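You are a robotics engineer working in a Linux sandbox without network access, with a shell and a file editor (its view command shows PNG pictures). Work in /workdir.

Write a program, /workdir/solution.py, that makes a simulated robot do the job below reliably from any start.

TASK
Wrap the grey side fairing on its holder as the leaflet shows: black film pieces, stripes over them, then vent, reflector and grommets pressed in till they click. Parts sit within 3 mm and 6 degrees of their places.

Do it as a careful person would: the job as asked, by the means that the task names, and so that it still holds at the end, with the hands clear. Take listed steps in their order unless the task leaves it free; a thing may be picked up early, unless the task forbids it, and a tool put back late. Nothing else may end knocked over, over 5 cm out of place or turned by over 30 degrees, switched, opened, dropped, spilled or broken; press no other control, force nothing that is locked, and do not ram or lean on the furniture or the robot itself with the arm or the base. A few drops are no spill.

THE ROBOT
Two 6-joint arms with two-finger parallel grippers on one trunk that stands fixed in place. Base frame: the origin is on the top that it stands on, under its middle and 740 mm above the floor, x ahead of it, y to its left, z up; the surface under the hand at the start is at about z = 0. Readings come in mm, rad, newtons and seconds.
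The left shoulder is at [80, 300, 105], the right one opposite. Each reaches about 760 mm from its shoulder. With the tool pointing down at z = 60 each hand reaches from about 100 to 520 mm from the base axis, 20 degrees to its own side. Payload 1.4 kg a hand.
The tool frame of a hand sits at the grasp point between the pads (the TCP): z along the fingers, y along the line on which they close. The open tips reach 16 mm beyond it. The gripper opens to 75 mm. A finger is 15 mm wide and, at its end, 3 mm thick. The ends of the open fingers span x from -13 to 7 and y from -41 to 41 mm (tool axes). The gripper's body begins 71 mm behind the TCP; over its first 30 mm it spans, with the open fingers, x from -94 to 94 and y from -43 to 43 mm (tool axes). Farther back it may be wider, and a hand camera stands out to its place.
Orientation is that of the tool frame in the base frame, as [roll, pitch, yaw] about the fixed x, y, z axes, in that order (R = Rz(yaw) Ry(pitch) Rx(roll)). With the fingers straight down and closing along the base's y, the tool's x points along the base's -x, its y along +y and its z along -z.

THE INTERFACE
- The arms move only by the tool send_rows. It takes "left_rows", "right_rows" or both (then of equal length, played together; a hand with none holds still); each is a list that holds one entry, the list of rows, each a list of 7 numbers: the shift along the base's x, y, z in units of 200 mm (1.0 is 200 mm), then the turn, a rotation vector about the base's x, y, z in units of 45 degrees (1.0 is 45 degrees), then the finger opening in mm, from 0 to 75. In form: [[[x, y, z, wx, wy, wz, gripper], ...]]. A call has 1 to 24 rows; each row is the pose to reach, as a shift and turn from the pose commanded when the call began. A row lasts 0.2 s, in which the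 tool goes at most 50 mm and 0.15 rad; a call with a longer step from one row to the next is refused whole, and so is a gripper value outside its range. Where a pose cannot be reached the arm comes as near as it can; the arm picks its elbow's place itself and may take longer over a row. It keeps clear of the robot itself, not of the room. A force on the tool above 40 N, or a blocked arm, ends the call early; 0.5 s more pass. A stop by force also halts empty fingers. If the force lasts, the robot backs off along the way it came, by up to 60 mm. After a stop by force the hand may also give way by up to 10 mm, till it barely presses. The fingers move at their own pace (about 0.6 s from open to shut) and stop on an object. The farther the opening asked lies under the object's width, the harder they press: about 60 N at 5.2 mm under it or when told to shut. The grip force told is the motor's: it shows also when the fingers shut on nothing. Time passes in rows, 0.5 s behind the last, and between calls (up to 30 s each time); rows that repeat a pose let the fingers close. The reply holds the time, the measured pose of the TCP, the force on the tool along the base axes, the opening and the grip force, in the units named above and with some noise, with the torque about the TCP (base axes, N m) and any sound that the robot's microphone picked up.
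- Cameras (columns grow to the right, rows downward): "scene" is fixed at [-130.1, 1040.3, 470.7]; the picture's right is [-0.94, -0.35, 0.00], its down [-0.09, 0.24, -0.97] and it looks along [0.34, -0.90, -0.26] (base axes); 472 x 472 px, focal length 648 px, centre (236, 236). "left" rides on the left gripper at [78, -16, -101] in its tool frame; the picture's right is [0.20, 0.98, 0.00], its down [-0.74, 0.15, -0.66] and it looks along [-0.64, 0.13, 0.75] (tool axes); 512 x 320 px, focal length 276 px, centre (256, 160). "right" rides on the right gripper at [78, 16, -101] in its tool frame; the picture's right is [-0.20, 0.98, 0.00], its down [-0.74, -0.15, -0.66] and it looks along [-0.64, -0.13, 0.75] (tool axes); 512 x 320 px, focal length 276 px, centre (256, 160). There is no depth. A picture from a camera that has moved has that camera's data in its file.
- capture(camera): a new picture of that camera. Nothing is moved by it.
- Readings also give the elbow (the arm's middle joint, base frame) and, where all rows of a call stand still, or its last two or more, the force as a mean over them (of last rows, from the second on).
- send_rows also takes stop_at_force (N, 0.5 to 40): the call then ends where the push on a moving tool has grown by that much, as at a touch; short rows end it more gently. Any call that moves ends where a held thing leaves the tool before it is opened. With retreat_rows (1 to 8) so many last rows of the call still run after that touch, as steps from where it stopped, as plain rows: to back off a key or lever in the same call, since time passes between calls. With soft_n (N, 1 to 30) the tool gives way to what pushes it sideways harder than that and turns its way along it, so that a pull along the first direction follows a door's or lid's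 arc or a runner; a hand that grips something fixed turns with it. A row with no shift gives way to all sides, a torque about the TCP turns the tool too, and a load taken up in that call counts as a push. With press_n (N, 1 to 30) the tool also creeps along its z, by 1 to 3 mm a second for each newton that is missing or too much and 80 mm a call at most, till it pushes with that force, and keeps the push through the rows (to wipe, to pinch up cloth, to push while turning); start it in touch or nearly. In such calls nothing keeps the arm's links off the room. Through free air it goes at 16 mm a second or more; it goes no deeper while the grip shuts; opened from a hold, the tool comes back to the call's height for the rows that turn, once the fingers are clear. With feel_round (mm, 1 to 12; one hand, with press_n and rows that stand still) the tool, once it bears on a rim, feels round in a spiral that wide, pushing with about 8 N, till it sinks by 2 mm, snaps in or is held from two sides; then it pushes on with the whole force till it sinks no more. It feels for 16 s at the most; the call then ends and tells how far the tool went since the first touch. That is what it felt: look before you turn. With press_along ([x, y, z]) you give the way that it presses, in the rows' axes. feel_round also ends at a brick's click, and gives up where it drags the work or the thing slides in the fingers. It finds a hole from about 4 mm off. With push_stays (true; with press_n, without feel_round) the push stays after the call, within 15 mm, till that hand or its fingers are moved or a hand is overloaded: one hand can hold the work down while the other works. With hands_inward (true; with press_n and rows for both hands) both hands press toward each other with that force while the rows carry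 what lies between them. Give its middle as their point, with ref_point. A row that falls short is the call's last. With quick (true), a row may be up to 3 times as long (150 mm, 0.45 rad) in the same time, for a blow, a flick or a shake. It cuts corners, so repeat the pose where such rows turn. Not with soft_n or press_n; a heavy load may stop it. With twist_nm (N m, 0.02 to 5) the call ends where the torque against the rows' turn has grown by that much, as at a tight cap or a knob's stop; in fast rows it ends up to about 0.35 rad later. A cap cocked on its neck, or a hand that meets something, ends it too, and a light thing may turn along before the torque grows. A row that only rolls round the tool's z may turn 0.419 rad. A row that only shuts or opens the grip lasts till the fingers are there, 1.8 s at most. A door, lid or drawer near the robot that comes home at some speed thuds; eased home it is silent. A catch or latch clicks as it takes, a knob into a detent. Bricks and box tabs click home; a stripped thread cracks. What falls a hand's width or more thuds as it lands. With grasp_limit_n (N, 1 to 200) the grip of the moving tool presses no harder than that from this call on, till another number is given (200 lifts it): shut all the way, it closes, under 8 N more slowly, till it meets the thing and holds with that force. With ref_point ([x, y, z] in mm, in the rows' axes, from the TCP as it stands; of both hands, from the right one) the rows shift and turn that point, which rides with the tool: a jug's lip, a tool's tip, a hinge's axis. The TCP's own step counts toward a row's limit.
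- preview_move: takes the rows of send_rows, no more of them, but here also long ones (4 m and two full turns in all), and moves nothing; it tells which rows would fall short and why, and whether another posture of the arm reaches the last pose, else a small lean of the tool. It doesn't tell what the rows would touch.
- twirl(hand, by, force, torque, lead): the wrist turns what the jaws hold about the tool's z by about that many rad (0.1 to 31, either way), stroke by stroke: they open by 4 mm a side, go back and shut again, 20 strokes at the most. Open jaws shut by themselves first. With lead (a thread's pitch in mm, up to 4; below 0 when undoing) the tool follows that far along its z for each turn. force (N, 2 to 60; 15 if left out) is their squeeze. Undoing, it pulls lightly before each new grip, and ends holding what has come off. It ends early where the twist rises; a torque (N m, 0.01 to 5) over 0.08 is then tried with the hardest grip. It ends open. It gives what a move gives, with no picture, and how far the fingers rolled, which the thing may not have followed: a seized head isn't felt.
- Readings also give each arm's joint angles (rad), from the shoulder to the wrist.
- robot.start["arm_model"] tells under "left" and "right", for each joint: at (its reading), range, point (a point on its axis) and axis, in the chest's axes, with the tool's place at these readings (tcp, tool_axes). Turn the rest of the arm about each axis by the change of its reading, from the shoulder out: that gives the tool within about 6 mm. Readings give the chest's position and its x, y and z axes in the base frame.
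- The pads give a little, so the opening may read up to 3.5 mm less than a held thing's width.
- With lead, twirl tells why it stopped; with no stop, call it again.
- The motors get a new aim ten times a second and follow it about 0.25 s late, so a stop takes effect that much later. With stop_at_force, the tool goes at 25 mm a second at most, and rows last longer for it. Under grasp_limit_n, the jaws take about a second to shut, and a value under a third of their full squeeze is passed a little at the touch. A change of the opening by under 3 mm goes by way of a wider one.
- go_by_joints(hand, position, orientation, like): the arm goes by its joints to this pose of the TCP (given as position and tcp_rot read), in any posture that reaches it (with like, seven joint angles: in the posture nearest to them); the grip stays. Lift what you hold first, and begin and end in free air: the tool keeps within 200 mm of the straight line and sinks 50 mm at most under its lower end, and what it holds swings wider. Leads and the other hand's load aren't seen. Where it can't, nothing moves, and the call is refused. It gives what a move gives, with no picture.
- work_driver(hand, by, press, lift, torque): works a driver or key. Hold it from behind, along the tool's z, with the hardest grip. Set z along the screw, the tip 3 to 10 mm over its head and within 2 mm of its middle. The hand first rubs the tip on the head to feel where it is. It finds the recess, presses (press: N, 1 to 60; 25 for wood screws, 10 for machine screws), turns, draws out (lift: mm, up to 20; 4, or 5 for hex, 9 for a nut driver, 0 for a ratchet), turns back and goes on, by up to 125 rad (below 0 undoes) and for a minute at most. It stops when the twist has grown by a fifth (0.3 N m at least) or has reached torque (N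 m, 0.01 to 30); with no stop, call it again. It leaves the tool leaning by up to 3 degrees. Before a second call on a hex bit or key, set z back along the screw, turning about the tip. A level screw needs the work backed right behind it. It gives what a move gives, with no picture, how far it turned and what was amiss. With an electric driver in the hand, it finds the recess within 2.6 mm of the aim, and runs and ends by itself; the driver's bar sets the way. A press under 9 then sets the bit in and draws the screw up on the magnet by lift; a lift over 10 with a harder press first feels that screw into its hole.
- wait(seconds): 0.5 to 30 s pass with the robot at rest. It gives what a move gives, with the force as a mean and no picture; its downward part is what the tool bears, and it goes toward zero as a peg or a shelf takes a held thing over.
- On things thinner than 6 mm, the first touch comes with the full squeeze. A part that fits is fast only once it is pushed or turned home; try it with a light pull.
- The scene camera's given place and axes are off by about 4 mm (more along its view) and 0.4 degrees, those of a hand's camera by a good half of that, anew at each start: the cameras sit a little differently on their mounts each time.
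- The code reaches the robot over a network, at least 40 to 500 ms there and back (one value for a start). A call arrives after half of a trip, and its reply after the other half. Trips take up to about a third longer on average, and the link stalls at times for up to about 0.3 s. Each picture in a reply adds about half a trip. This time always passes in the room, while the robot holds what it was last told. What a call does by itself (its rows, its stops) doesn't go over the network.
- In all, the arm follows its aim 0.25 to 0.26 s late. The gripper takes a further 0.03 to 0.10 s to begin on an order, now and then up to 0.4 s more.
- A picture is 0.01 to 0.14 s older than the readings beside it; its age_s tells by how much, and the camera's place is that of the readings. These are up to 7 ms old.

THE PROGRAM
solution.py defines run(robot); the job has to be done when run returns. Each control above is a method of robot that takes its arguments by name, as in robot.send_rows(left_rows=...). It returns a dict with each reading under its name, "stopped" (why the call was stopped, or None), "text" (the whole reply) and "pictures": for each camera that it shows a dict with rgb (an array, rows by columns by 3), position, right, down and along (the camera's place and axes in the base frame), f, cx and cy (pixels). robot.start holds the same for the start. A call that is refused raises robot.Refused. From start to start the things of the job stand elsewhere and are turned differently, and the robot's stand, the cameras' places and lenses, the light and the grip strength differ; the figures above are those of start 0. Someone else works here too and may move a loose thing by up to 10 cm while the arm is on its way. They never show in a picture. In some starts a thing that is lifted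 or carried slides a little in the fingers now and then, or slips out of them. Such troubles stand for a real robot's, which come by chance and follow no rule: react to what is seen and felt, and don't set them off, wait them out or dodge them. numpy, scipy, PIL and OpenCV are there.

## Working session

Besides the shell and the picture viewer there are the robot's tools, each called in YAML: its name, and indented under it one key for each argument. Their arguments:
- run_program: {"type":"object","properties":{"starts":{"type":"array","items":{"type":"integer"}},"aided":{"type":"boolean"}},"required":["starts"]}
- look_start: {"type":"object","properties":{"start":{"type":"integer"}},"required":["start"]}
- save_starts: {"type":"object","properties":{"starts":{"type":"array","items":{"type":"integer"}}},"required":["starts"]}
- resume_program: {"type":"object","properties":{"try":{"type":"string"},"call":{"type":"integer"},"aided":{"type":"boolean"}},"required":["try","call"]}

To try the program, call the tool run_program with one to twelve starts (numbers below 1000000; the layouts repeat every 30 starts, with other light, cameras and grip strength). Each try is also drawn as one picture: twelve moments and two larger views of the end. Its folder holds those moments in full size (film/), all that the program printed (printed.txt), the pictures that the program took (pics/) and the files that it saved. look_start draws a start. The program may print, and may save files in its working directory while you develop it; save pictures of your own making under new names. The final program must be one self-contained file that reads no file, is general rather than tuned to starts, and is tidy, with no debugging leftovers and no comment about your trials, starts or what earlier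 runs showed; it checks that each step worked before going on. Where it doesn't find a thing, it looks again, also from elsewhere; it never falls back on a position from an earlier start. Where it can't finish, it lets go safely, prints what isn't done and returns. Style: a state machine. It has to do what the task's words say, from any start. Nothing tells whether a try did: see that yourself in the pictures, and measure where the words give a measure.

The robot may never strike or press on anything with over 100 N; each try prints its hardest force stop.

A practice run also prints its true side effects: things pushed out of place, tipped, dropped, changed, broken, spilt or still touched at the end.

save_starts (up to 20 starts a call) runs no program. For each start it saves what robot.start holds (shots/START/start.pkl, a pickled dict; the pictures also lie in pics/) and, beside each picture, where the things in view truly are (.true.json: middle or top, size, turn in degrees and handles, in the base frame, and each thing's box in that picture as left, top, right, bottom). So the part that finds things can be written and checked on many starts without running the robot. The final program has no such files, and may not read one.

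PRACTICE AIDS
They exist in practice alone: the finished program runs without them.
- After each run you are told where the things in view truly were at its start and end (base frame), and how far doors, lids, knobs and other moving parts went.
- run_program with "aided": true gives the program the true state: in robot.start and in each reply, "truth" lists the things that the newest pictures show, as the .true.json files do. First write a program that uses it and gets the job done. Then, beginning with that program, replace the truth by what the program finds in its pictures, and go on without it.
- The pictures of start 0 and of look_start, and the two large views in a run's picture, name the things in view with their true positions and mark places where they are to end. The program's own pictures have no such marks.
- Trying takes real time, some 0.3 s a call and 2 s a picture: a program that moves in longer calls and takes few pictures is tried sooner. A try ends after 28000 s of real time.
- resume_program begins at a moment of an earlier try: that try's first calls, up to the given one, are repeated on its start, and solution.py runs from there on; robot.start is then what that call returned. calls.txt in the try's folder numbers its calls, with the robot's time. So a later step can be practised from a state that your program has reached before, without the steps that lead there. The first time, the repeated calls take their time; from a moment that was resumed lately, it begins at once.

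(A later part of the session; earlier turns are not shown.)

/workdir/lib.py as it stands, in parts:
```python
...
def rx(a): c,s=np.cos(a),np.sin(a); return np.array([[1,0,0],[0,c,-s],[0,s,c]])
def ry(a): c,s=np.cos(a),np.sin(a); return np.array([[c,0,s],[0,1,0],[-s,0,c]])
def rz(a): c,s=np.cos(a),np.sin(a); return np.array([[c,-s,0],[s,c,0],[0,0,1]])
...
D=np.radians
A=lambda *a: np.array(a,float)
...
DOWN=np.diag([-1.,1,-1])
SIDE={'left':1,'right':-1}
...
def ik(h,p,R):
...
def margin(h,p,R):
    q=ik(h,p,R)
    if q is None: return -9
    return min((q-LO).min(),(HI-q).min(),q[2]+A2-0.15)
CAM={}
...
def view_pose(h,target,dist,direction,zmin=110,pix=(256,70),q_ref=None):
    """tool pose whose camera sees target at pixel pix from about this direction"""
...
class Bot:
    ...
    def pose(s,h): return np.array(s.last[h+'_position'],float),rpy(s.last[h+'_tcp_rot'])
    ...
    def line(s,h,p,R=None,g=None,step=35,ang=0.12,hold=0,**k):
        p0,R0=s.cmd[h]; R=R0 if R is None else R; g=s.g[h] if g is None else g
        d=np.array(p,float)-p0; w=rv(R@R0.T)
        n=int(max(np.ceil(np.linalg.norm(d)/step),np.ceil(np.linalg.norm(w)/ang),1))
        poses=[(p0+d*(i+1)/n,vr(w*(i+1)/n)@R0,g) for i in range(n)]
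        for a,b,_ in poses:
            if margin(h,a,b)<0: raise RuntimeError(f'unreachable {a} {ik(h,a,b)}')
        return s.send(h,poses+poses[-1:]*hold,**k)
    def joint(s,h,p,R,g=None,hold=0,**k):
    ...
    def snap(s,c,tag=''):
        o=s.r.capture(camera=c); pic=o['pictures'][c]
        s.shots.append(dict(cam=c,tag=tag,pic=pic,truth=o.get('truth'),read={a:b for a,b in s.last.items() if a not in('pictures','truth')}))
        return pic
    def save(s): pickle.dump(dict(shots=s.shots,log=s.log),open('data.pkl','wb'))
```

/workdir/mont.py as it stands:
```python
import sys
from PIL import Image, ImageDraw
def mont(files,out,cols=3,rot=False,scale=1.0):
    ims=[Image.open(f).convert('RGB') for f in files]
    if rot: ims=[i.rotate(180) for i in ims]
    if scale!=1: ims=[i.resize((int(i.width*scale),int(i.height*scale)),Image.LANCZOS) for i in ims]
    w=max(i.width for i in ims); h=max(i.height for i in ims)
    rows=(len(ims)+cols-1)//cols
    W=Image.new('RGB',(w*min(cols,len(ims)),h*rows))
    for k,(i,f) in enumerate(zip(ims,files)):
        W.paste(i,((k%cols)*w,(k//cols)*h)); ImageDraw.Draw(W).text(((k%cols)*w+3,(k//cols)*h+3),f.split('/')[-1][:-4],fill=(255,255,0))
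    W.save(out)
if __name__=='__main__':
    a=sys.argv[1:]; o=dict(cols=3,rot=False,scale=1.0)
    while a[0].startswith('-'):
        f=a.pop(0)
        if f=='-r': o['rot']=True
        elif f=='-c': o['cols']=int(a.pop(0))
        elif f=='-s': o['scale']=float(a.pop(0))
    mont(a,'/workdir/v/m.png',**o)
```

run_program:
  starts: [3]
  aided: true

```text
start 3: the program ran to its end; ended at 52 s after 35 calls; force stops 0; side effects: none; picture: runs/006_start3/film.png
truly, at the start (base frame, mm): long black film piece middle [434.0, -257.0, 70.0], turned 180.0 degrees; teal vinyl stripe middle [402.0, -413.0, 70.0], turned 180.0 degrees; tapered black film piece middle [429.0, 196.0, 70.0], turned 0.0 degrees; red vinyl stripe middle [391.0, 354.0, 70.0], turned 0.0 degrees; pointed black film piece middle [390.0, 277.0, 70.0], turned 0.0 degrees; short black film piece middle [380.0, -337.0, 70.0], turned 180.0 degrees; black vent grille middle [193.0, 224.0, 10.0], turned 10.0 degrees; orange reflector middle [343.0, 241.0, 10.0], turned 175.0 degrees; rubber grommet middle [345.0, 146.0, 9.0], turned 39.0 degrees; rubber grommet middle [547.0, 66.0, 9.0], turned -1.0 degrees; rubber grommet middle [481.0, -183.0, 16.0], turned -51.0 degrees; liner block middle [459.0, 270.0, 35.0], turned -90.0 degrees; liner block middle [459.0, -330.0, 35.0], turned -90.0 degrees; orange felt squeegee middle [237.0, -358.0, 5.0], turned -59.0 degrees; stepped side panel middle [394.0, -520.0, 64.0], turned -90.0 degrees; grey side fairing middle [318.0, -41.0, 27.0], turned -90.0 degrees
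truly, at the end (base frame, mm): long black film piece middle [434.0, -257.0, 70.0], turned 180.0 degrees; teal vinyl stripe middle [402.0, -413.0, 70.0], turned 180.0 degrees; tapered black film piece middle [429.0, 196.0, 70.0], turned 0.0 degrees; red vinyl stripe middle [391.0, 354.0, 70.0], turned 0.0 degrees; pointed black film piece middle [390.0, 277.0, 70.0], turned 0.0 degrees; black vent grille middle [193.0, 224.0, 10.0], turned 10.0 degrees; orange reflector middle [343.0, 241.0, 10.0], turned 175.0 degrees; rubber grommet middle [345.0, 146.0, 9.0], turned 39.0 degrees; rubber grommet middle [547.0, 66.0, 9.0], turned -1.0 degrees; rubber grommet middle [481.0, -183.0, 16.0], turned -51.0 degrees; liner block middle [459.0, 270.0, 35.0], turned -90.0 degrees; side fairing leaflet middle [671.0, -7.0, 133.0], turned -90.0 degrees; liner block middle [459.0, -330.0, 35.0], turned -90.0 degrees; fittings board middle [481.0, -31.0, 8.0], turned -95.0 degrees; teal vinyl roll middle [711.0, -408.0, 153.0], turned -120.0 degrees; grey side fairing middle [318.0, -41.0, 27.0], turned -90.0 degrees
1.3 left cmd [397.7 295.9 172.7] err [ 0.7 -0.4 -2.1] [-0.12  0.56 -0.1 ] F [1.8 0.4 0.1] g 75.0 0.1 
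2.6 right cmd [ 399.2 -295.2  179.1] err [ 0.1  0.1 -0.8] [0.01 0.27 0.25] F [ 2.  -0.1  0. ] g 75.0 0.0 
6.3 left cmd [403.65 299.65 205.92] err [ 1.45  0.65 -2.22] [ 0.12 -0.05 -0.19] F [1.5 1.  1.1] g 75.0 0.1 
10.9 left cmd [340.22 271.81 147.59] err [-0.02 -0.01 -0.69] [-0.21  0.36  0.34] F [ 0.  -0.8 -0.1] g 75.0 0.0 
no view (193, 224, 10)
14.5 left cmd [324.53  -7.78 205.92] err [ 0.07  2.38 -1.12] [ 0.17 -0.57 -0.03] F [-2.9  3.  -2.2] g 75.0 0.1 
16.2 left cmd [335.5  -12.01 125.92] err [-1.7   0.61  2.78] [-0.   -0.48  0.33] F [-1.   0.2  0.4] g 75.0 0.0 
20.1 left cmd [274.72   8.92 142.42] err [ 0.38  0.08 -1.92] [-0.17  0.66  0.09] F [ 0.3 -1.5  1.3] g 75.0 0.0 
23.7 left cmd [632.43 151.59 243.2 ] err [-0.93  3.71  0.6 ] [ 0.28 -0.24  0.27] F [3.8 0.2 2.8] g 75.0 0.2 
25.9 left cmd [580.46 132.09 154.75] err [-0.96  0.11  1.75] [-0.71 -0.21  0.09] F [ 3.8 -0.9  1.4] g 75.0 0.0 
28.2 left cmd [632.43  61.59 243.2 ] err [-1.03  2.91 -7.9 ] [0.52 0.46 0.23] F [-2.1  0.2 -1.9] g 75.0 0.2 
30.2 left cmd [579.11  52.67 149.8 ] err [ 0.19 -0.47 -3.  ] [-0.31  0.14  0.18] F [ 6.7 -1.1  1.7] g 75.0 0.0 
32.9 left cmd [397. 297. 200.] err [ 1.4 -2.  -1.9] [-0.6  -0.21 -0.08] F [ 2.1 -0.1  0.7] g 75.0 0.1 
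36.8 right cmd [ 398.75 -356.36  205.92] err [ 0.95  0.46 -2.02] [-0.14  0.21  0.48] F [-0.2  0.3 -0.4] g 75.0 0.1 
39.6 right cmd [324.53 -74.22 205.92] err [-0.93 -0.68 -0.82] [ 0.1  -0.05 -0.22] F [2.3 1.5 1.7] g 75.0 0.1 
41.5 right cmd [340.26 -66.51 125.92] err [ 1.24 -2.29  0.58] [ 0.16 -0.1  -0.35] F [-2.8 -1.  -1.6] g 75.0 0.1 
44.6 right cmd [ 632.43 -121.59  243.2 ] err [-3.13  1.79 -1.3 ] [ 0.24  0.08 -0.06] F [-5.9  0.2 -2.8] g 75.0 0.0 
46.7 right cmd [ 580.08 -107.59  152.64] err [ 0.82 -0.21  3.36] [ 0.45 -0.23  0.12] F [1.4 0.3 1.3] g 75.0 0.1 
48.7 right cmd [ 632.43 -221.59  243.2 ] err [-0.53 -1.41 -5.1 ] [-0.31  0.8   0.21] F [-4.3  0.6 -2.8] g 75.0 0.1 
51.6 right cmd [ 579.4  -190.51  156.54] err [ 0.2  -0.79  1.56] [ 0.26 -0.55 -0.21] F [5.5 0.4 1.6] g 75.0 0.1
```

```bash
cd /workdir; ls runs/006_start3/pics/*.png | tr '\n' ' '; F=($(ls runs/006_start3/pics/*.png | grep -v 000_)); python3 mont.py -r -s 1.25 ${F[@]:0:5} ${F[@]:9:3}; cp v/m.png v/m1.png;  python3 mont.py -r -c 2 -s 1.8 ${F[@]:5:4} ${F[@]:12:4}
```

```text
runs/006_start3/pics/000_left.png runs/006_start3/pics/000_right.png runs/006_start3/pics/000_scene.png runs/006_start3/pics/005_left.png runs/006_start3/pics/007_left.png runs/006_start3/pics/010_left.png runs/006_start3/pics/012_left.png runs/006_start3/pics/015_left.png runs/006_start3/pics/017_left.png runs/006_start3/pics/020_left.png runs/006_start3/pics/022_left.png runs/006_start3/pics/024_left.png runs/006_start3/pics/028_right.png runs/006_start3/pics/031_right.png runs/006_start3/pics/033_right.png runs/006_start3/pics/035_right.png runs/006_start3/pics/038_right.png runs/006_start3/pics/040_right.png runs/006_start3/pics/043_right.png 
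```

View /workdir/v/m1.png

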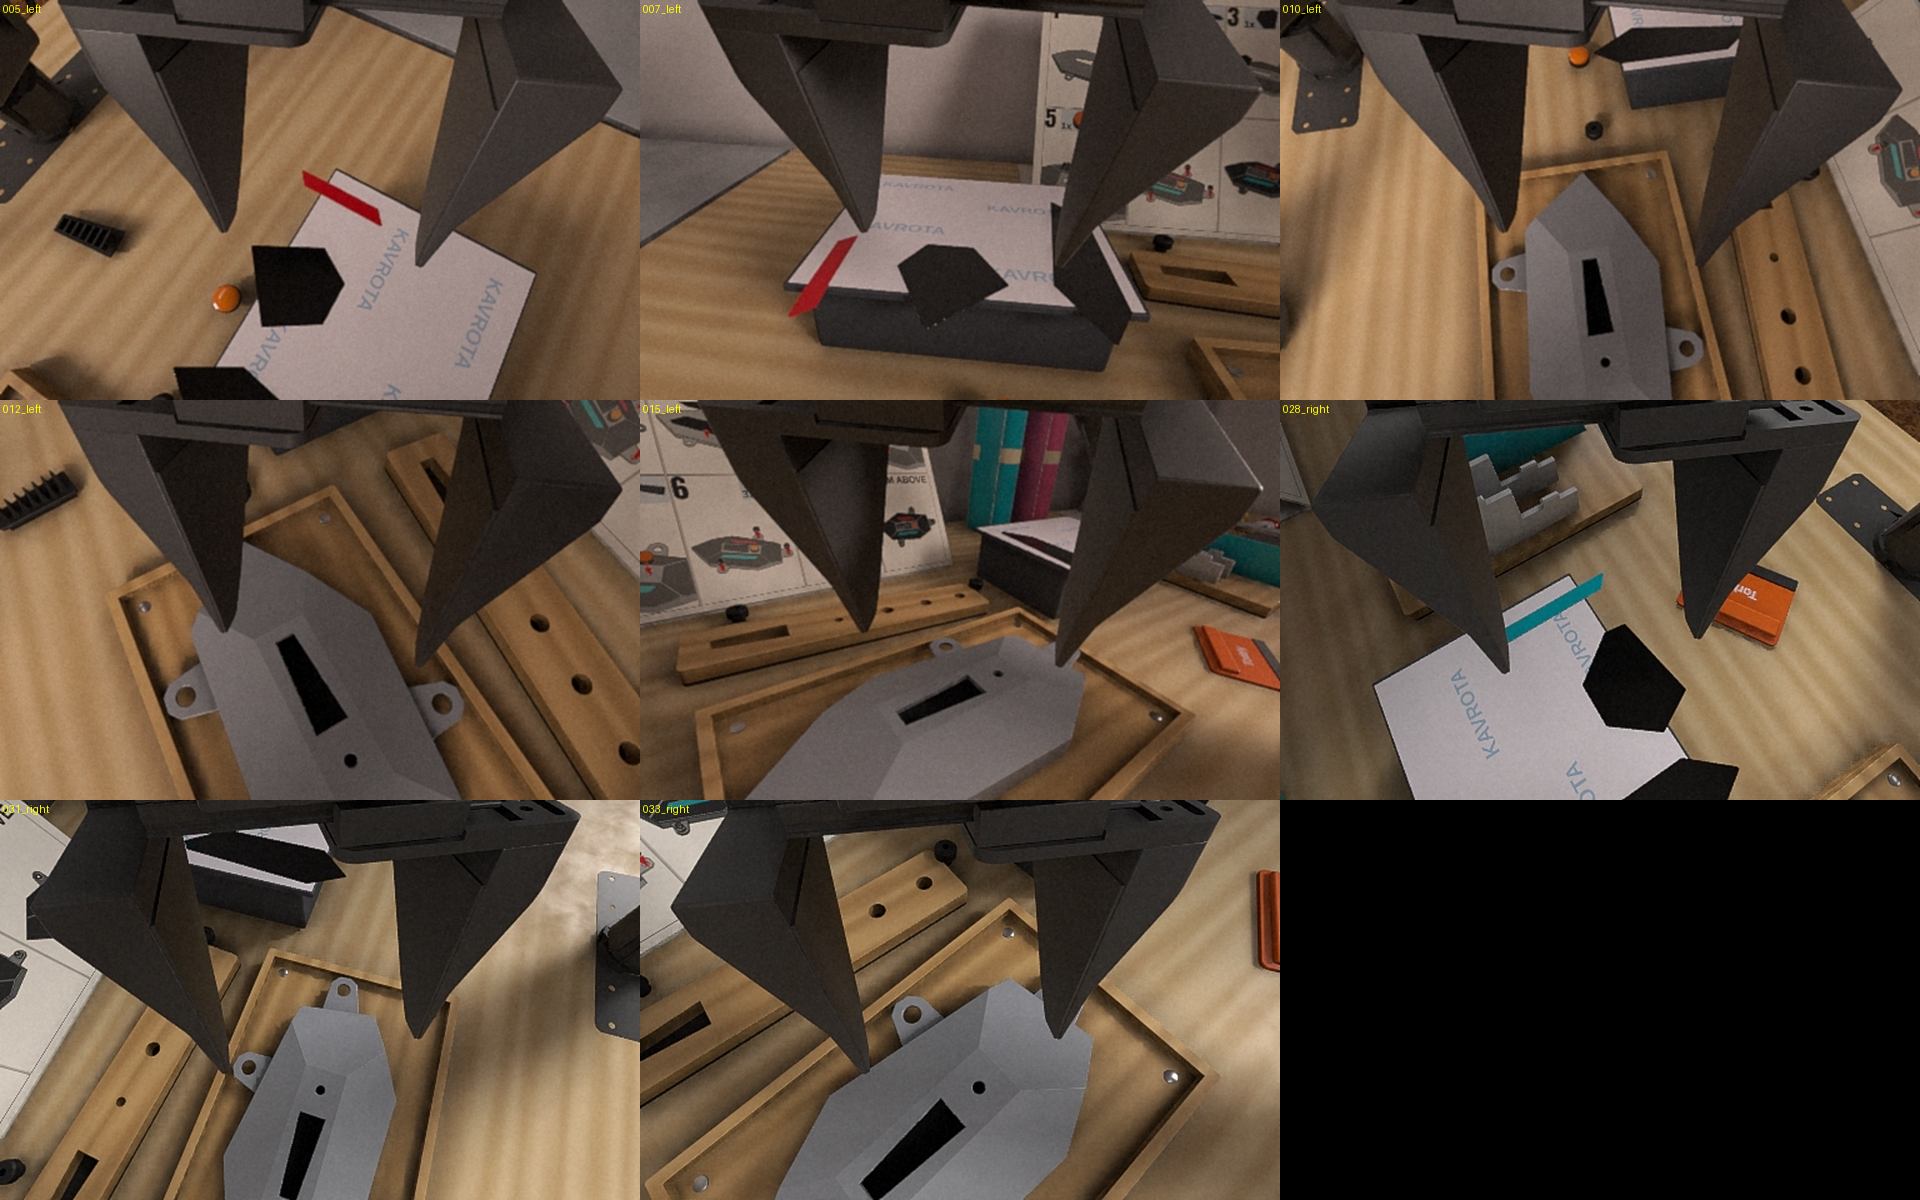

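View /workdir/v/m.png

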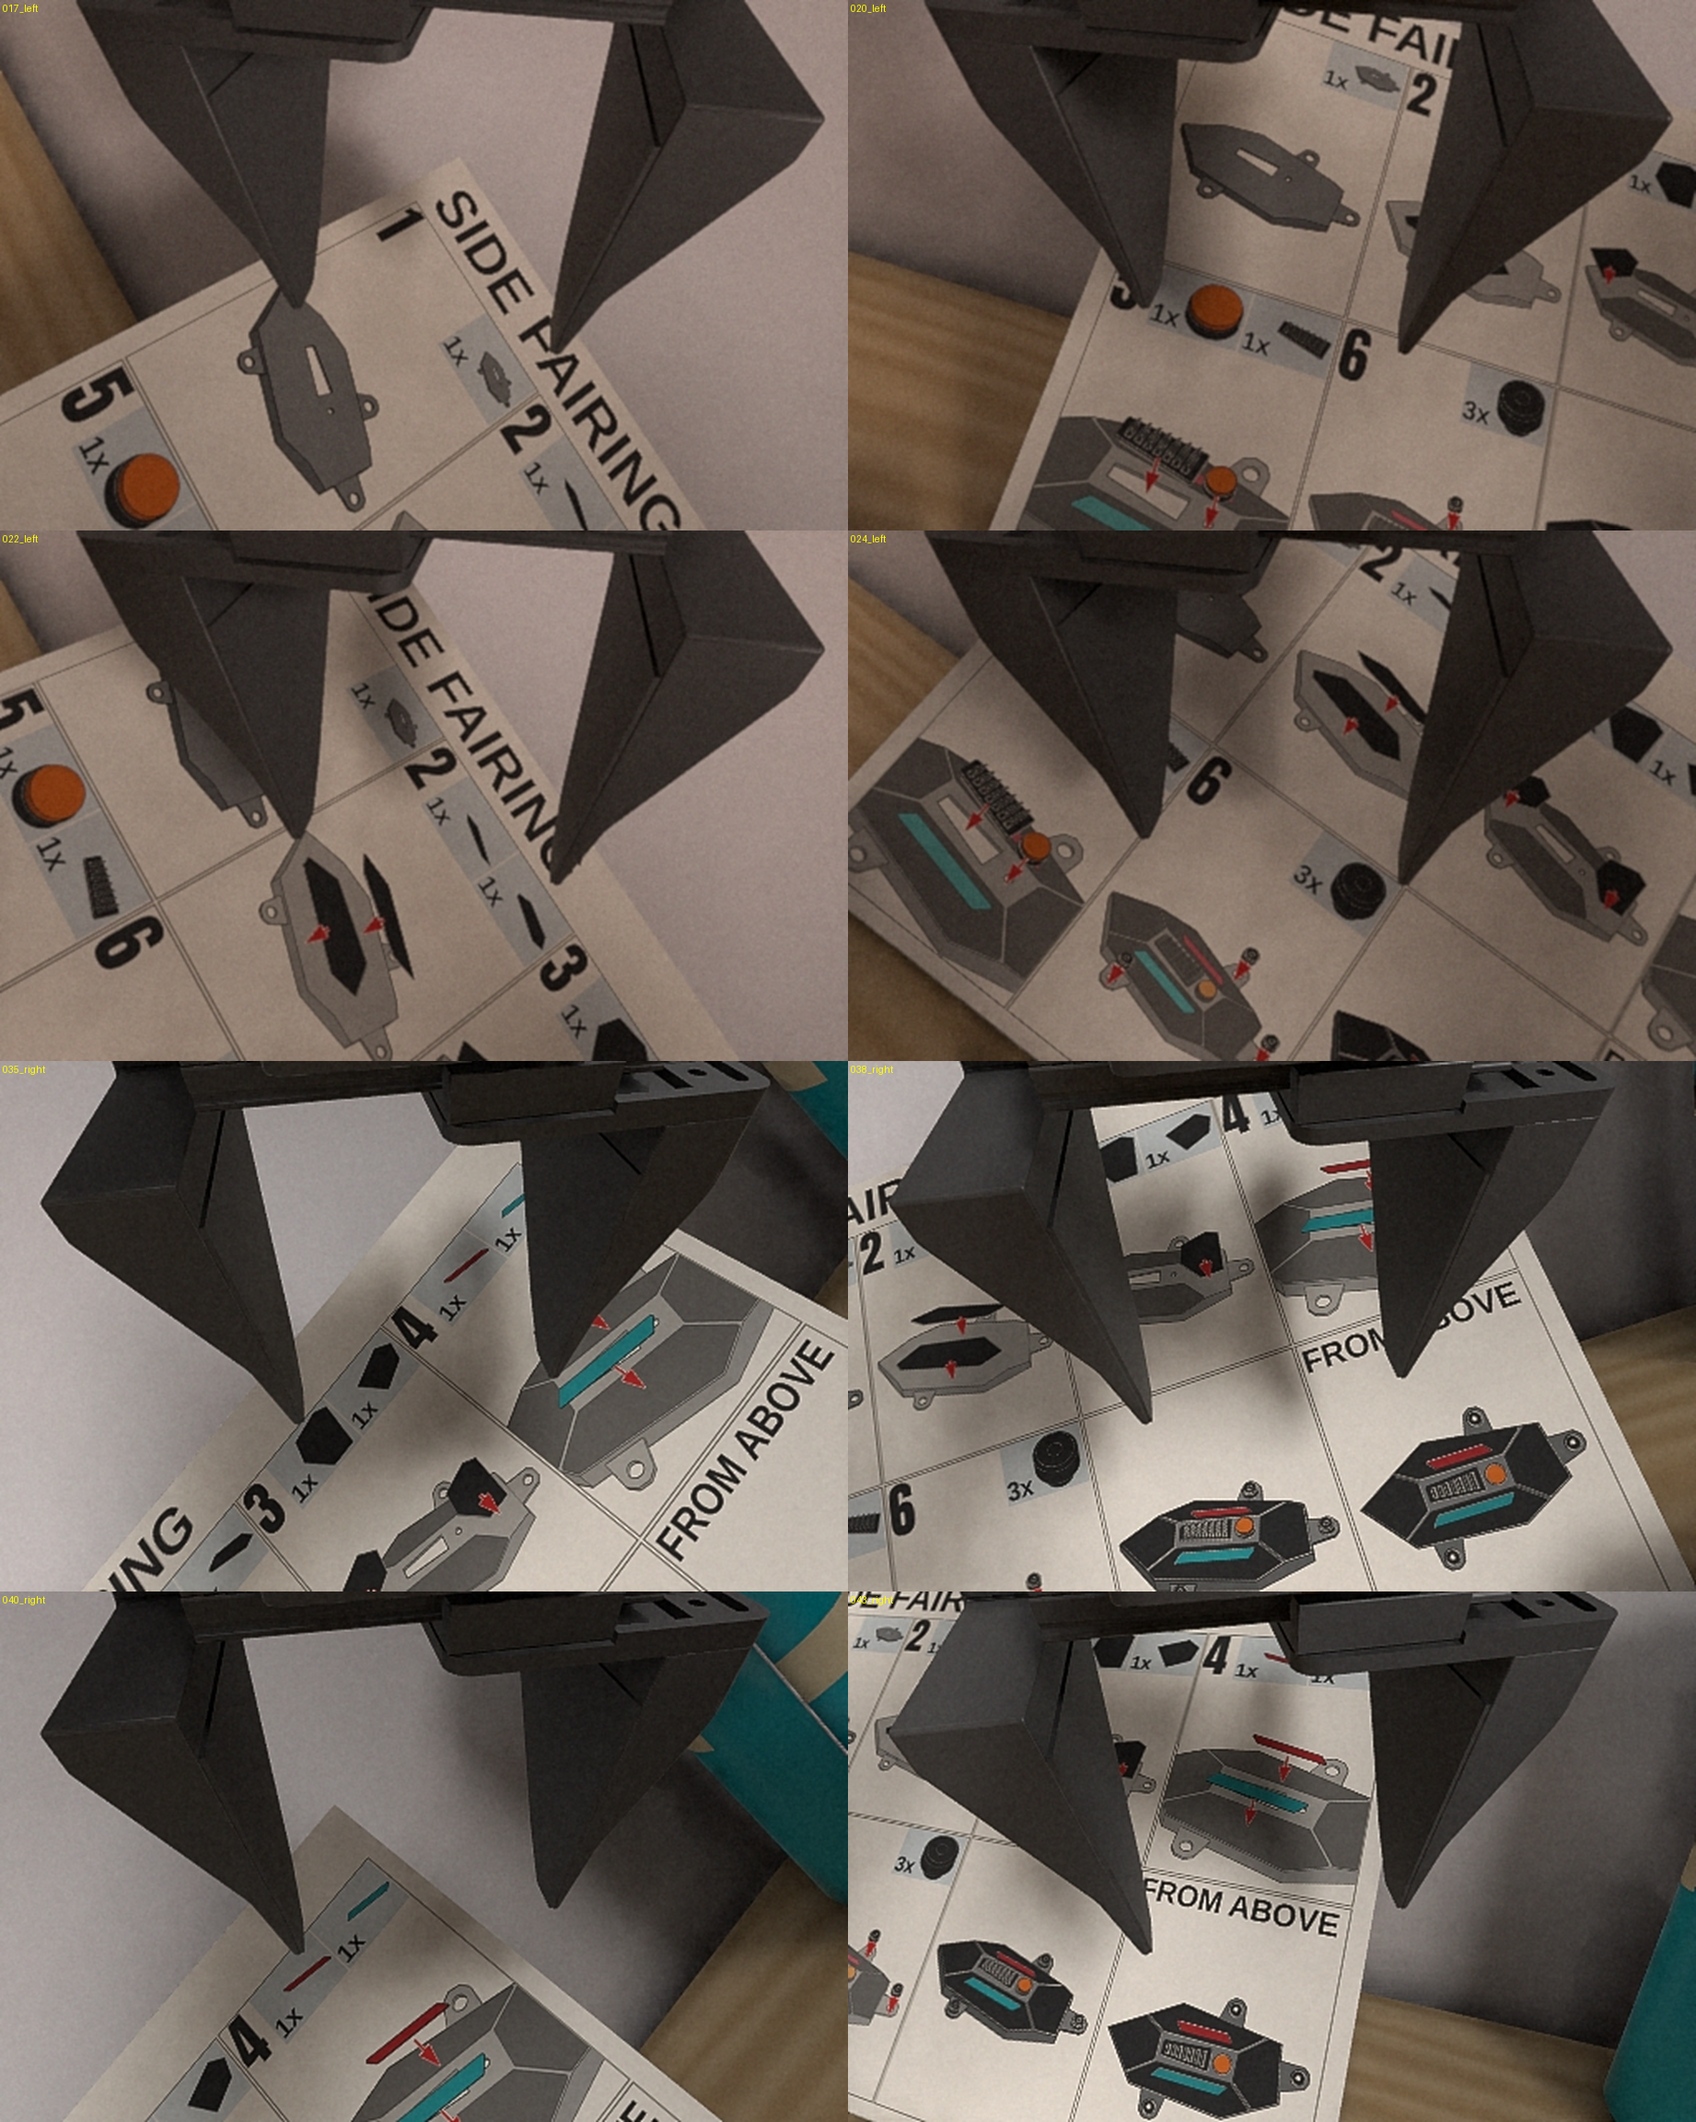

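```bash
cd /workdir; cat > solution.py <<'E'
import sys; sys.path.insert(0,'/workdir')
from lib import *
def run(robot):
    b=Bot(robot); rng=np.random.default_rng(1)
    F=A(318,-41,30)
    try:
        for h in SIDE:
            p,R=b.pose(h); b.line(h,p+A(0,0,70),ry(D(-15))@R)
        def v(h,t,d,di,zmin=125,tag='',**k):
            r=view_pose(h,t,d,di,zmin=zmin,**k)
            if r is None: print('no view',t); return
            b.joint(h,*r,verbose=False); b.snap(h,tag)
        def rnd(h,n,tag):
            k=0; Q=[]
            while len(Q)<n:
                p=F+A(rng.uniform(-90,130),rng.uniform(-110,110),rng.uniform(70,230))
                R=rz(rng.uniform(-2.2,2.2))@ry(rng.uniform(-0.5,0.6))@rx(rng.uniform(-0.6,0.6))@DOWN
                if margin(h,p,R)<0.06 or (abs(p[1]-F[1])>70 and p[2]<140): continue
                c=p+R@CAM[h][0]; x=(R@CAM[h][1]).T@(F-c)
                u=x[:2]/x[2]*276+A(256,160)
                if x[2]>0 and abs(u[0]-256)<60 and 30<u[1]<120: Q.append((ik(h,p,R)[5],len(Q),p,R))
            for _,_,p,R in sorted(Q): b.joint(h,p,R,verbose=False); b.snap(h,tag)
        h='right'
        for di,d in (((0,0,-1),260),((0.3,0,-1),230),((0.5,0,-1),200)): v(h,(410,-330,70),d,di,zmin=120,tag='blockR',pix=(256,60))
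        b.joint(h,A(380,-200,200),ry(D(-25))@DOWN)
        rnd(h,16,'fair')
        b.joint(h,A(450,-130,180),ry(D(-25))@DOWN,g=0)
        for dy,dz,dd in ((0,0,165),(8,5,160),(-6,-4,155),(3,3,150)):
            v(h,(612,-170+dy,60+dz),dd,(1,0.1,-0.75),zmin=50,tag='plan',pix=(256,55))
        b.joint(h,A(450,-130,180),ry(D(-25))@DOWN,g=75)
        b.joint(h,A(397,-297,200),ry(D(-25))@DOWN)
        h='left'
        for di,d in (((0,0,-1),260),((0.3,0,-1),230),((0.5,0,-1),200)): v(h,(410,270,70),d,di,zmin=120,tag='blockL',pix=(256,60))
        b.joint(h,A(380,150,200),ry(D(-25))@DOWN)
        rnd(h,16,'fair')
        b.joint(h,A(330,100,150),ry(D(-10))@DOWN)
        for di in ((1,0,-1),(0.6,0.8,-1),(0.8,-0.6,-1)): v(h,(193,224,10),150,di,zmin=50,tag='vent')
        b.joint(h,A(250,180,120),DOWN)
        for di in ((1,0,-0.5),(0.8,-0.6,-0.7)): v(h,(345,146,10),140,di,zmin=40,tag='grom')
        b.joint(h,A(250,180,120),DOWN)
        v(h,(343,241,10),160,(1,0.2,-0.6),zmin=40,tag='refl')
        b.joint(h,A(250,180,120),DOWN)
    finally: b.save()
E
```

```text
(no output)
```

run_program:
  starts: [3]

```text
start 3: the program ran to its end; ended at 135 s after 107 calls; force stops 0; side effects: none; picture: runs/007_start3/film.png
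truly, at the start (base frame, mm): long black film piece middle [434.0, -257.0, 70.0], turned 180.0 degrees; teal vinyl stripe middle [402.0, -413.0, 70.0], turned 180.0 degrees; tapered black film piece middle [429.0, 196.0, 70.0], turned 0.0 degrees; red vinyl stripe middle [391.0, 354.0, 70.0], turned 0.0 degrees; pointed black film piece middle [390.0, 277.0, 70.0], turned 0.0 degrees; short black film piece middle [380.0, -337.0, 70.0], turned 180.0 degrees; black vent grille middle [193.0, 224.0, 10.0], turned 10.0 degrees; orange reflector middle [343.0, 241.0, 10.0], turned 175.0 degrees; rubber grommet middle [345.0, 146.0, 9.0], turned 39.0 degrees; rubber grommet middle [547.0, 66.0, 9.0], turned -1.0 degrees; rubber grommet middle [481.0, -183.0, 16.0], turned -51.0 degrees; liner block middle [459.0, 270.0, 35.0], turned -90.0 degrees; liner block middle [459.0, -330.0, 35.0], turned -90.0 degrees; orange felt squeegee middle [237.0, -358.0, 5.0], turned -59.0 degrees; stepped side panel middle [394.0, -520.0, 64.0], turned -90.0 degrees; grey side fairing middle [318.0, -41.0, 27.0], turned -90.0 degrees
truly, at the end (base frame, mm): long black film piece middle [434.0, -257.0, 70.0], turned 180.0 degrees; teal vinyl stripe middle [402.0, -413.0, 70.0], turned 180.0 degrees; tapered black film piece middle [434.0, 189.0, 70.0], turned 2.0 degrees; red vinyl stripe middle [390.0, 348.0, 70.0], turned 2.0 degrees; pointed black film piece middle [392.0, 271.0, 70.0], turned 2.0 degrees; short black film piece middle [380.0, -337.0, 70.0], turned 180.0 degrees; black vent grille middle [193.0, 224.0, 10.0], turned 10.0 degrees; orange reflector middle [343.0, 241.0, 10.0], turned 175.0 degrees; rubber grommet middle [547.0, 66.0, 9.0], turned -1.0 degrees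; rubber grommet middle [481.0, -183.0, 16.0], turned -51.0 degrees; liner block middle [459.0, -330.0, 35.0], turned -90.0 degrees; liner block middle [461.0, 267.0, 35.0], turned -88.0 degrees; grey side fairing middle [318.0, -41.0, 27.0], turned -90.0 degrees; orange felt squeegee middle [237.0, -358.0, 5.0], turned -59.0 degrees; stepped side panel middle [394.0, -520.0, 64.0], turned -90.0 degrees; slotted rack middle [385.0, -565.0, 9.0], turned -90.0 degrees
1.2 left cmd [397.7 295.9 182.7] err [ 0.2  0.  -2.6] [-0.23  0.33  0.  ] F [2.9 0.2 1.8] g 75.0 0.1 
2.6 right cmd [ 399.2 -295.2  189.1] err [-1.3  0.3 -3.1] [0.13 1.02 0.16] F [ 0.7 -1.2 -0.8] g 75.0 0.0 
14.3 right cmd [ 380. -200.  200.] err [-1.1  0.6 -1.1] [0.19 0.59 0.18] F [2.5 0.6 1.5] g 75.0 0.0 
56.5 right cmd [ 450. -130.  180.] err [-0.3 -1.1  0.6] [ 0.29 -0.5  -0.18] F [-3.3 -1.9 -1.6] g 0.0 42.1 
64.3 right cmd [ 450. -130.  180.] err [ 1.9  1.  -0.1] [ 0.19 -0.21  0.11] F [ 1.1 -0.2  0.9] g 75.0 0.1 
66.0 right cmd [ 397. -297.  200.] err [-1.   0.1 -1.5] [-0.19  0.59 -0.18] F [ 1.7 -0.3  1.7] g 75.0 0.1 
77.2 left cmd [380. 150. 200.] err [-0.1  1.7 -1.6] [ 0.03  0.42 -0.31] F [ 4.  -2.2  2.7] g 75.0 0.0 
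113.6 left cmd [330. 100. 150.] err [-0.8  1.4 -0. ] [ 0.09 -0.08 -0.3 ] F [ 0.5 -1.1  1.4] g 75.0 0.1 
122.5 left cmd [250. 180. 120.] err [-0.9  0.8 -1.4] [-0.32 -0.28 -0.61] F [-3.8  2.  -1.8] g 75.0 0.1 
130.2 left cmd [250. 180. 120.] err [-2.  -1.2 -2.4] [-0.89  0.23 -0.49] F [-0.2  0.  -1.3] g 75.0 0.1 
134.5 left cmd [250. 180. 120.] err [-1.9  1.6 -0.9] [-0.43 -0.17  0.03] F [-0.6  1.8 -1.9] g 75.0 0.0
```

```bash
cd /workdir; ls runs; 
```

```text
002_start1
003_start9
005_start3
006_start3
007_start3
```

```bash
cd /workdir; cat > shots.py <<'E'
import pickle,glob,numpy as np,cv2
def load(run):
    return pickle.load(open(glob.glob(f'/workdir/runs/{run}*/data.pkl')[0] if isinstance(run,str) else glob.glob(f'/workdir/runs/{run:03d}_*/data.pkl')[0],'rb'))
def gam(im,g=0.6): return (255*(im/255.)**g).astype(np.uint8)
def sheet(ims,labels=None,cols=3,scale=1.0,out='/workdir/v/m.png',rot=False):
    ims=[np.ascontiguousarray(i[::-1,::-1]) if rot else i for i in ims]
    ims=[cv2.resize(i,None,fx=scale,fy=scale,interpolation=cv2.INTER_AREA if scale<1 else cv2.INTER_CUBIC) if scale!=1 else i.copy() for i in ims]
    h=max(i.shape[0] for i in ims); w=max(i.shape[1] for i in ims); cols=min(cols,len(ims)); rows=(len(ims)+cols-1)//cols
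    W=np.zeros((h*rows,w*cols,3),np.uint8)
    for k,i in enumerate(ims):
        if i.ndim==2: i=np.dstack([i]*3)
        i=np.ascontiguousarray(i)
        if labels: cv2.putText(i,str(labels[k]),(3,13),0,0.45,(255,255,0),1,cv2.LINE_AA)
        W[k//cols*h:k//cols*h+i.shape[0],k%cols*w:k%cols*w+i.shape[1]]=i
    cv2.imwrite(out,W[:,:,::-1])
if __name__=='__main__':
    import sys,argparse
    a=argparse.ArgumentParser(); a.add_argument('run',type=int); a.add_argument('sel',nargs='*'); a.add_argument('-c',type=int,default=3); a.add_argument('-s',type=float,default=1); a.add_argument('-r',action='store_true'); a.add_argument('-g',type=float,default=0.7); a.add_argument('-o',default='m')
    a=a.parse_args(); S=load(a.run)['shots']; idx=[]
    for x in a.sel or [f'0:{len(S)}']:
        if ':' in x: idx+=list(range(*map(int,x.split(':'))))
        elif x.isdigit(): idx.append(int(x))
        else: idx+=[i for i,s in enumerate(S) if x in s['tag']]
    idx=[i for i in idx if i<len(S)]
    sheet([gam(S[i]['pic']['rgb'],a.g) for i in idx],[f"{i} {S[i]['cam']} {S[i]['tag']}" for i in idx],a.c,a.s,rot=a.r,out=f'/workdir/v/{a.o}.png')
E
python3 shots.py 7 fair -c 6 -s 0.6 -o m1; python3 shots.py 7 plan block vent grom refl -c 4 -s 0.9 -r
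```

```text
(no output)
```

View /workdir/v/m1.png

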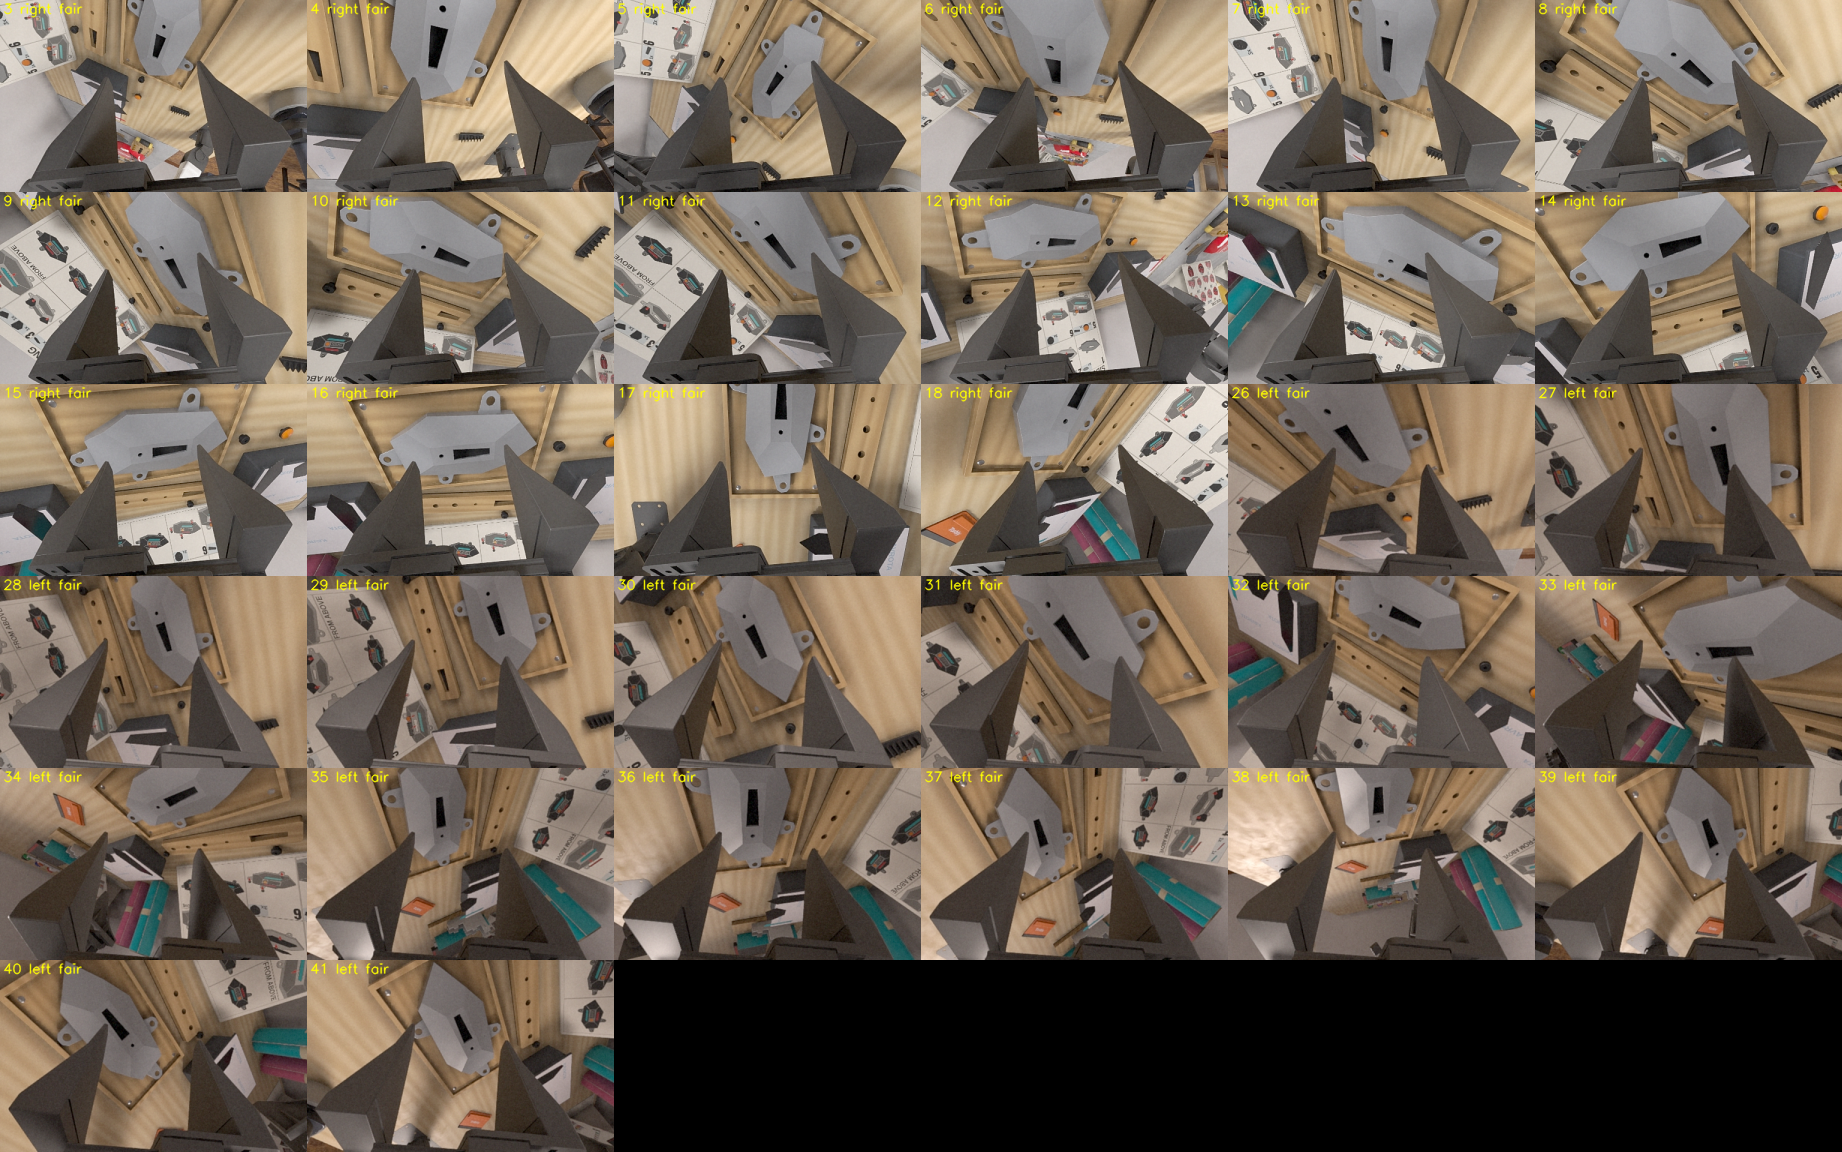

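View /workdir/v/m.png

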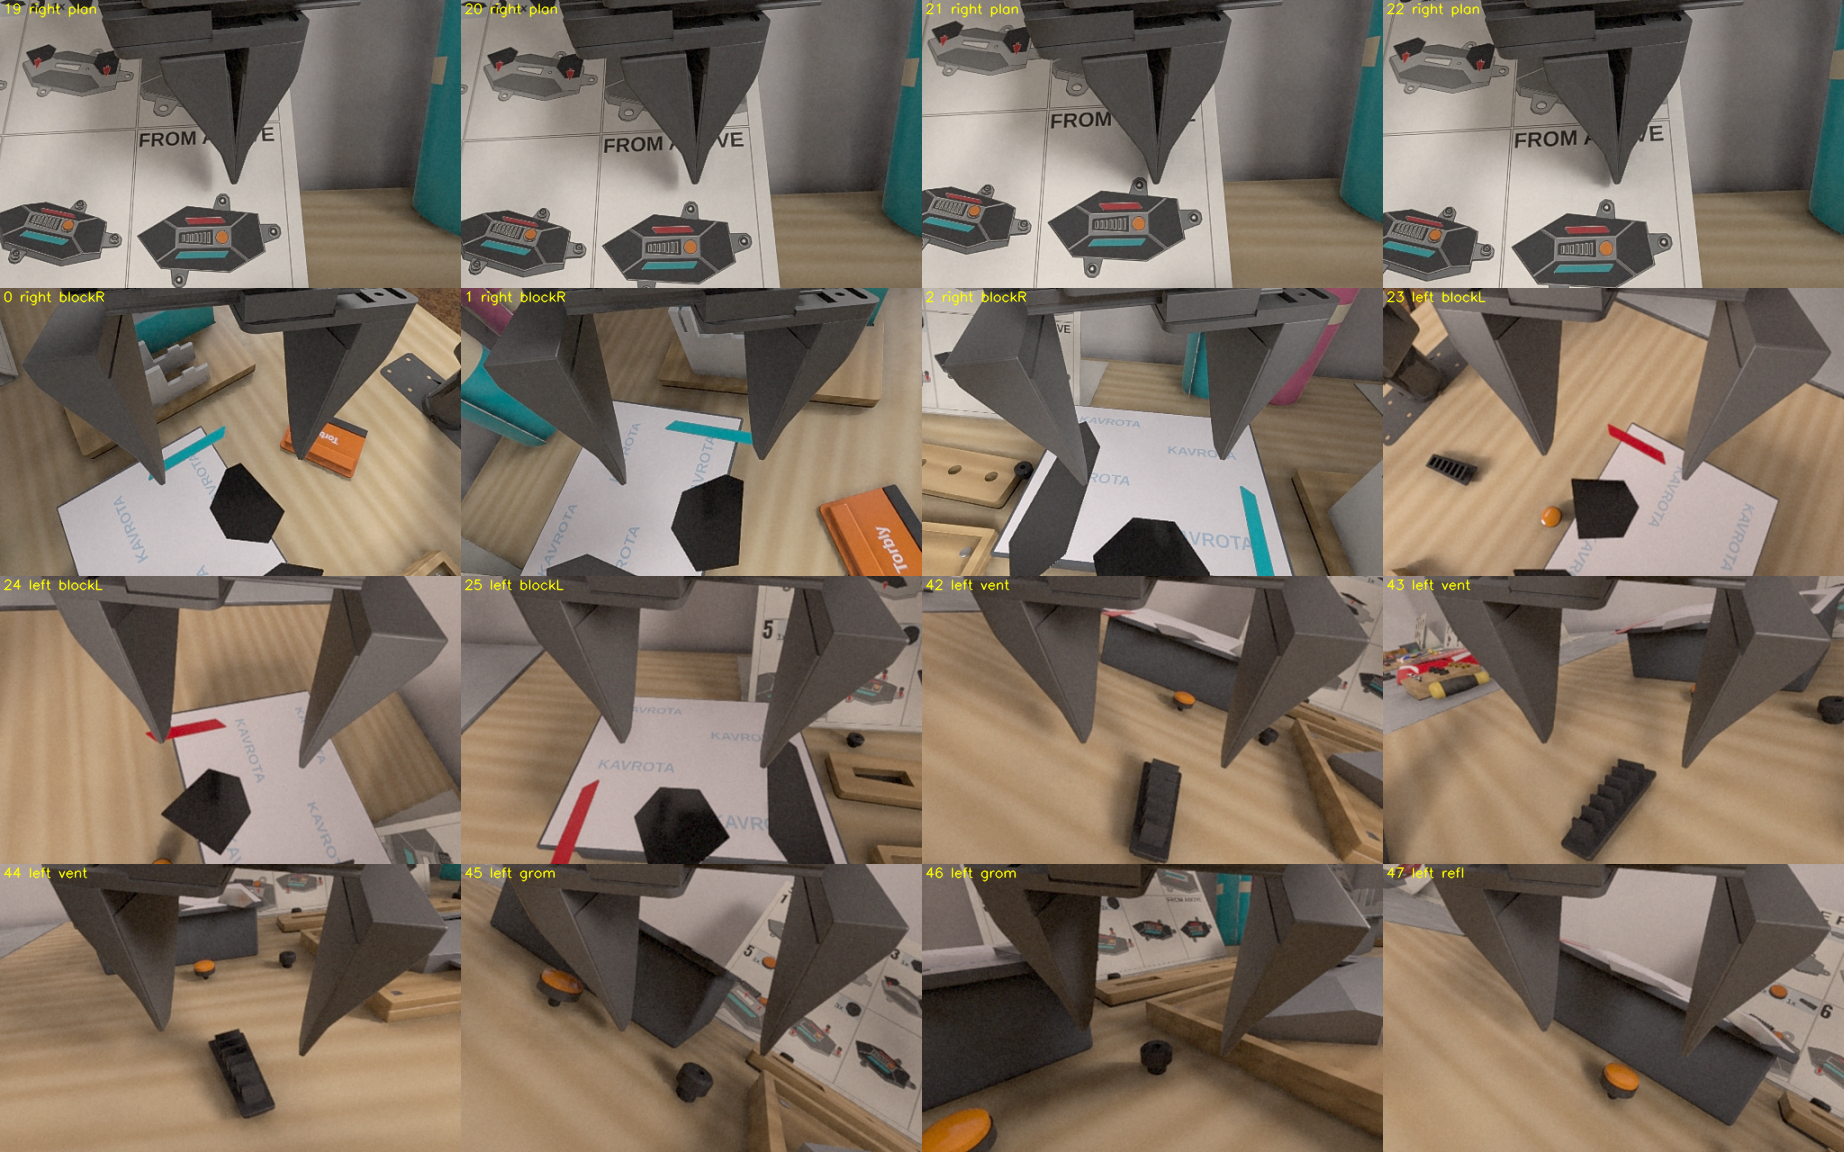

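```bash
cd /workdir; python3 - <<'E'
from shots import *
S=load(7)['shots']
def crop(i,x,y,w,h,sc,g=0.7,rot=True):
    im=S[i]['pic']['rgb']
    if rot: im=im[::-1,::-1]
    return gam(cv2.resize(np.ascontiguousarray(im[y:y+h,x:x+w]),None,fx=sc,fy=sc,interpolation=cv2.INTER_CUBIC),g)
sheet([crop(21,130,190,190,125,5),crop(22,135,195,190,125,5)],cols=2,out='v/m1.png')
sheet([crop(42,200,195,125,125,4,.45),crop(43,190,195,125,125,4,.45),crop(44,205,170,125,125,4,.45),crop(45,220,200,62,62,8,.45),crop(46,230,180,62,62,8,.45),crop(47,232,210,62,62,8,.45)],cols=3)
E
```

```text
(no output)
```

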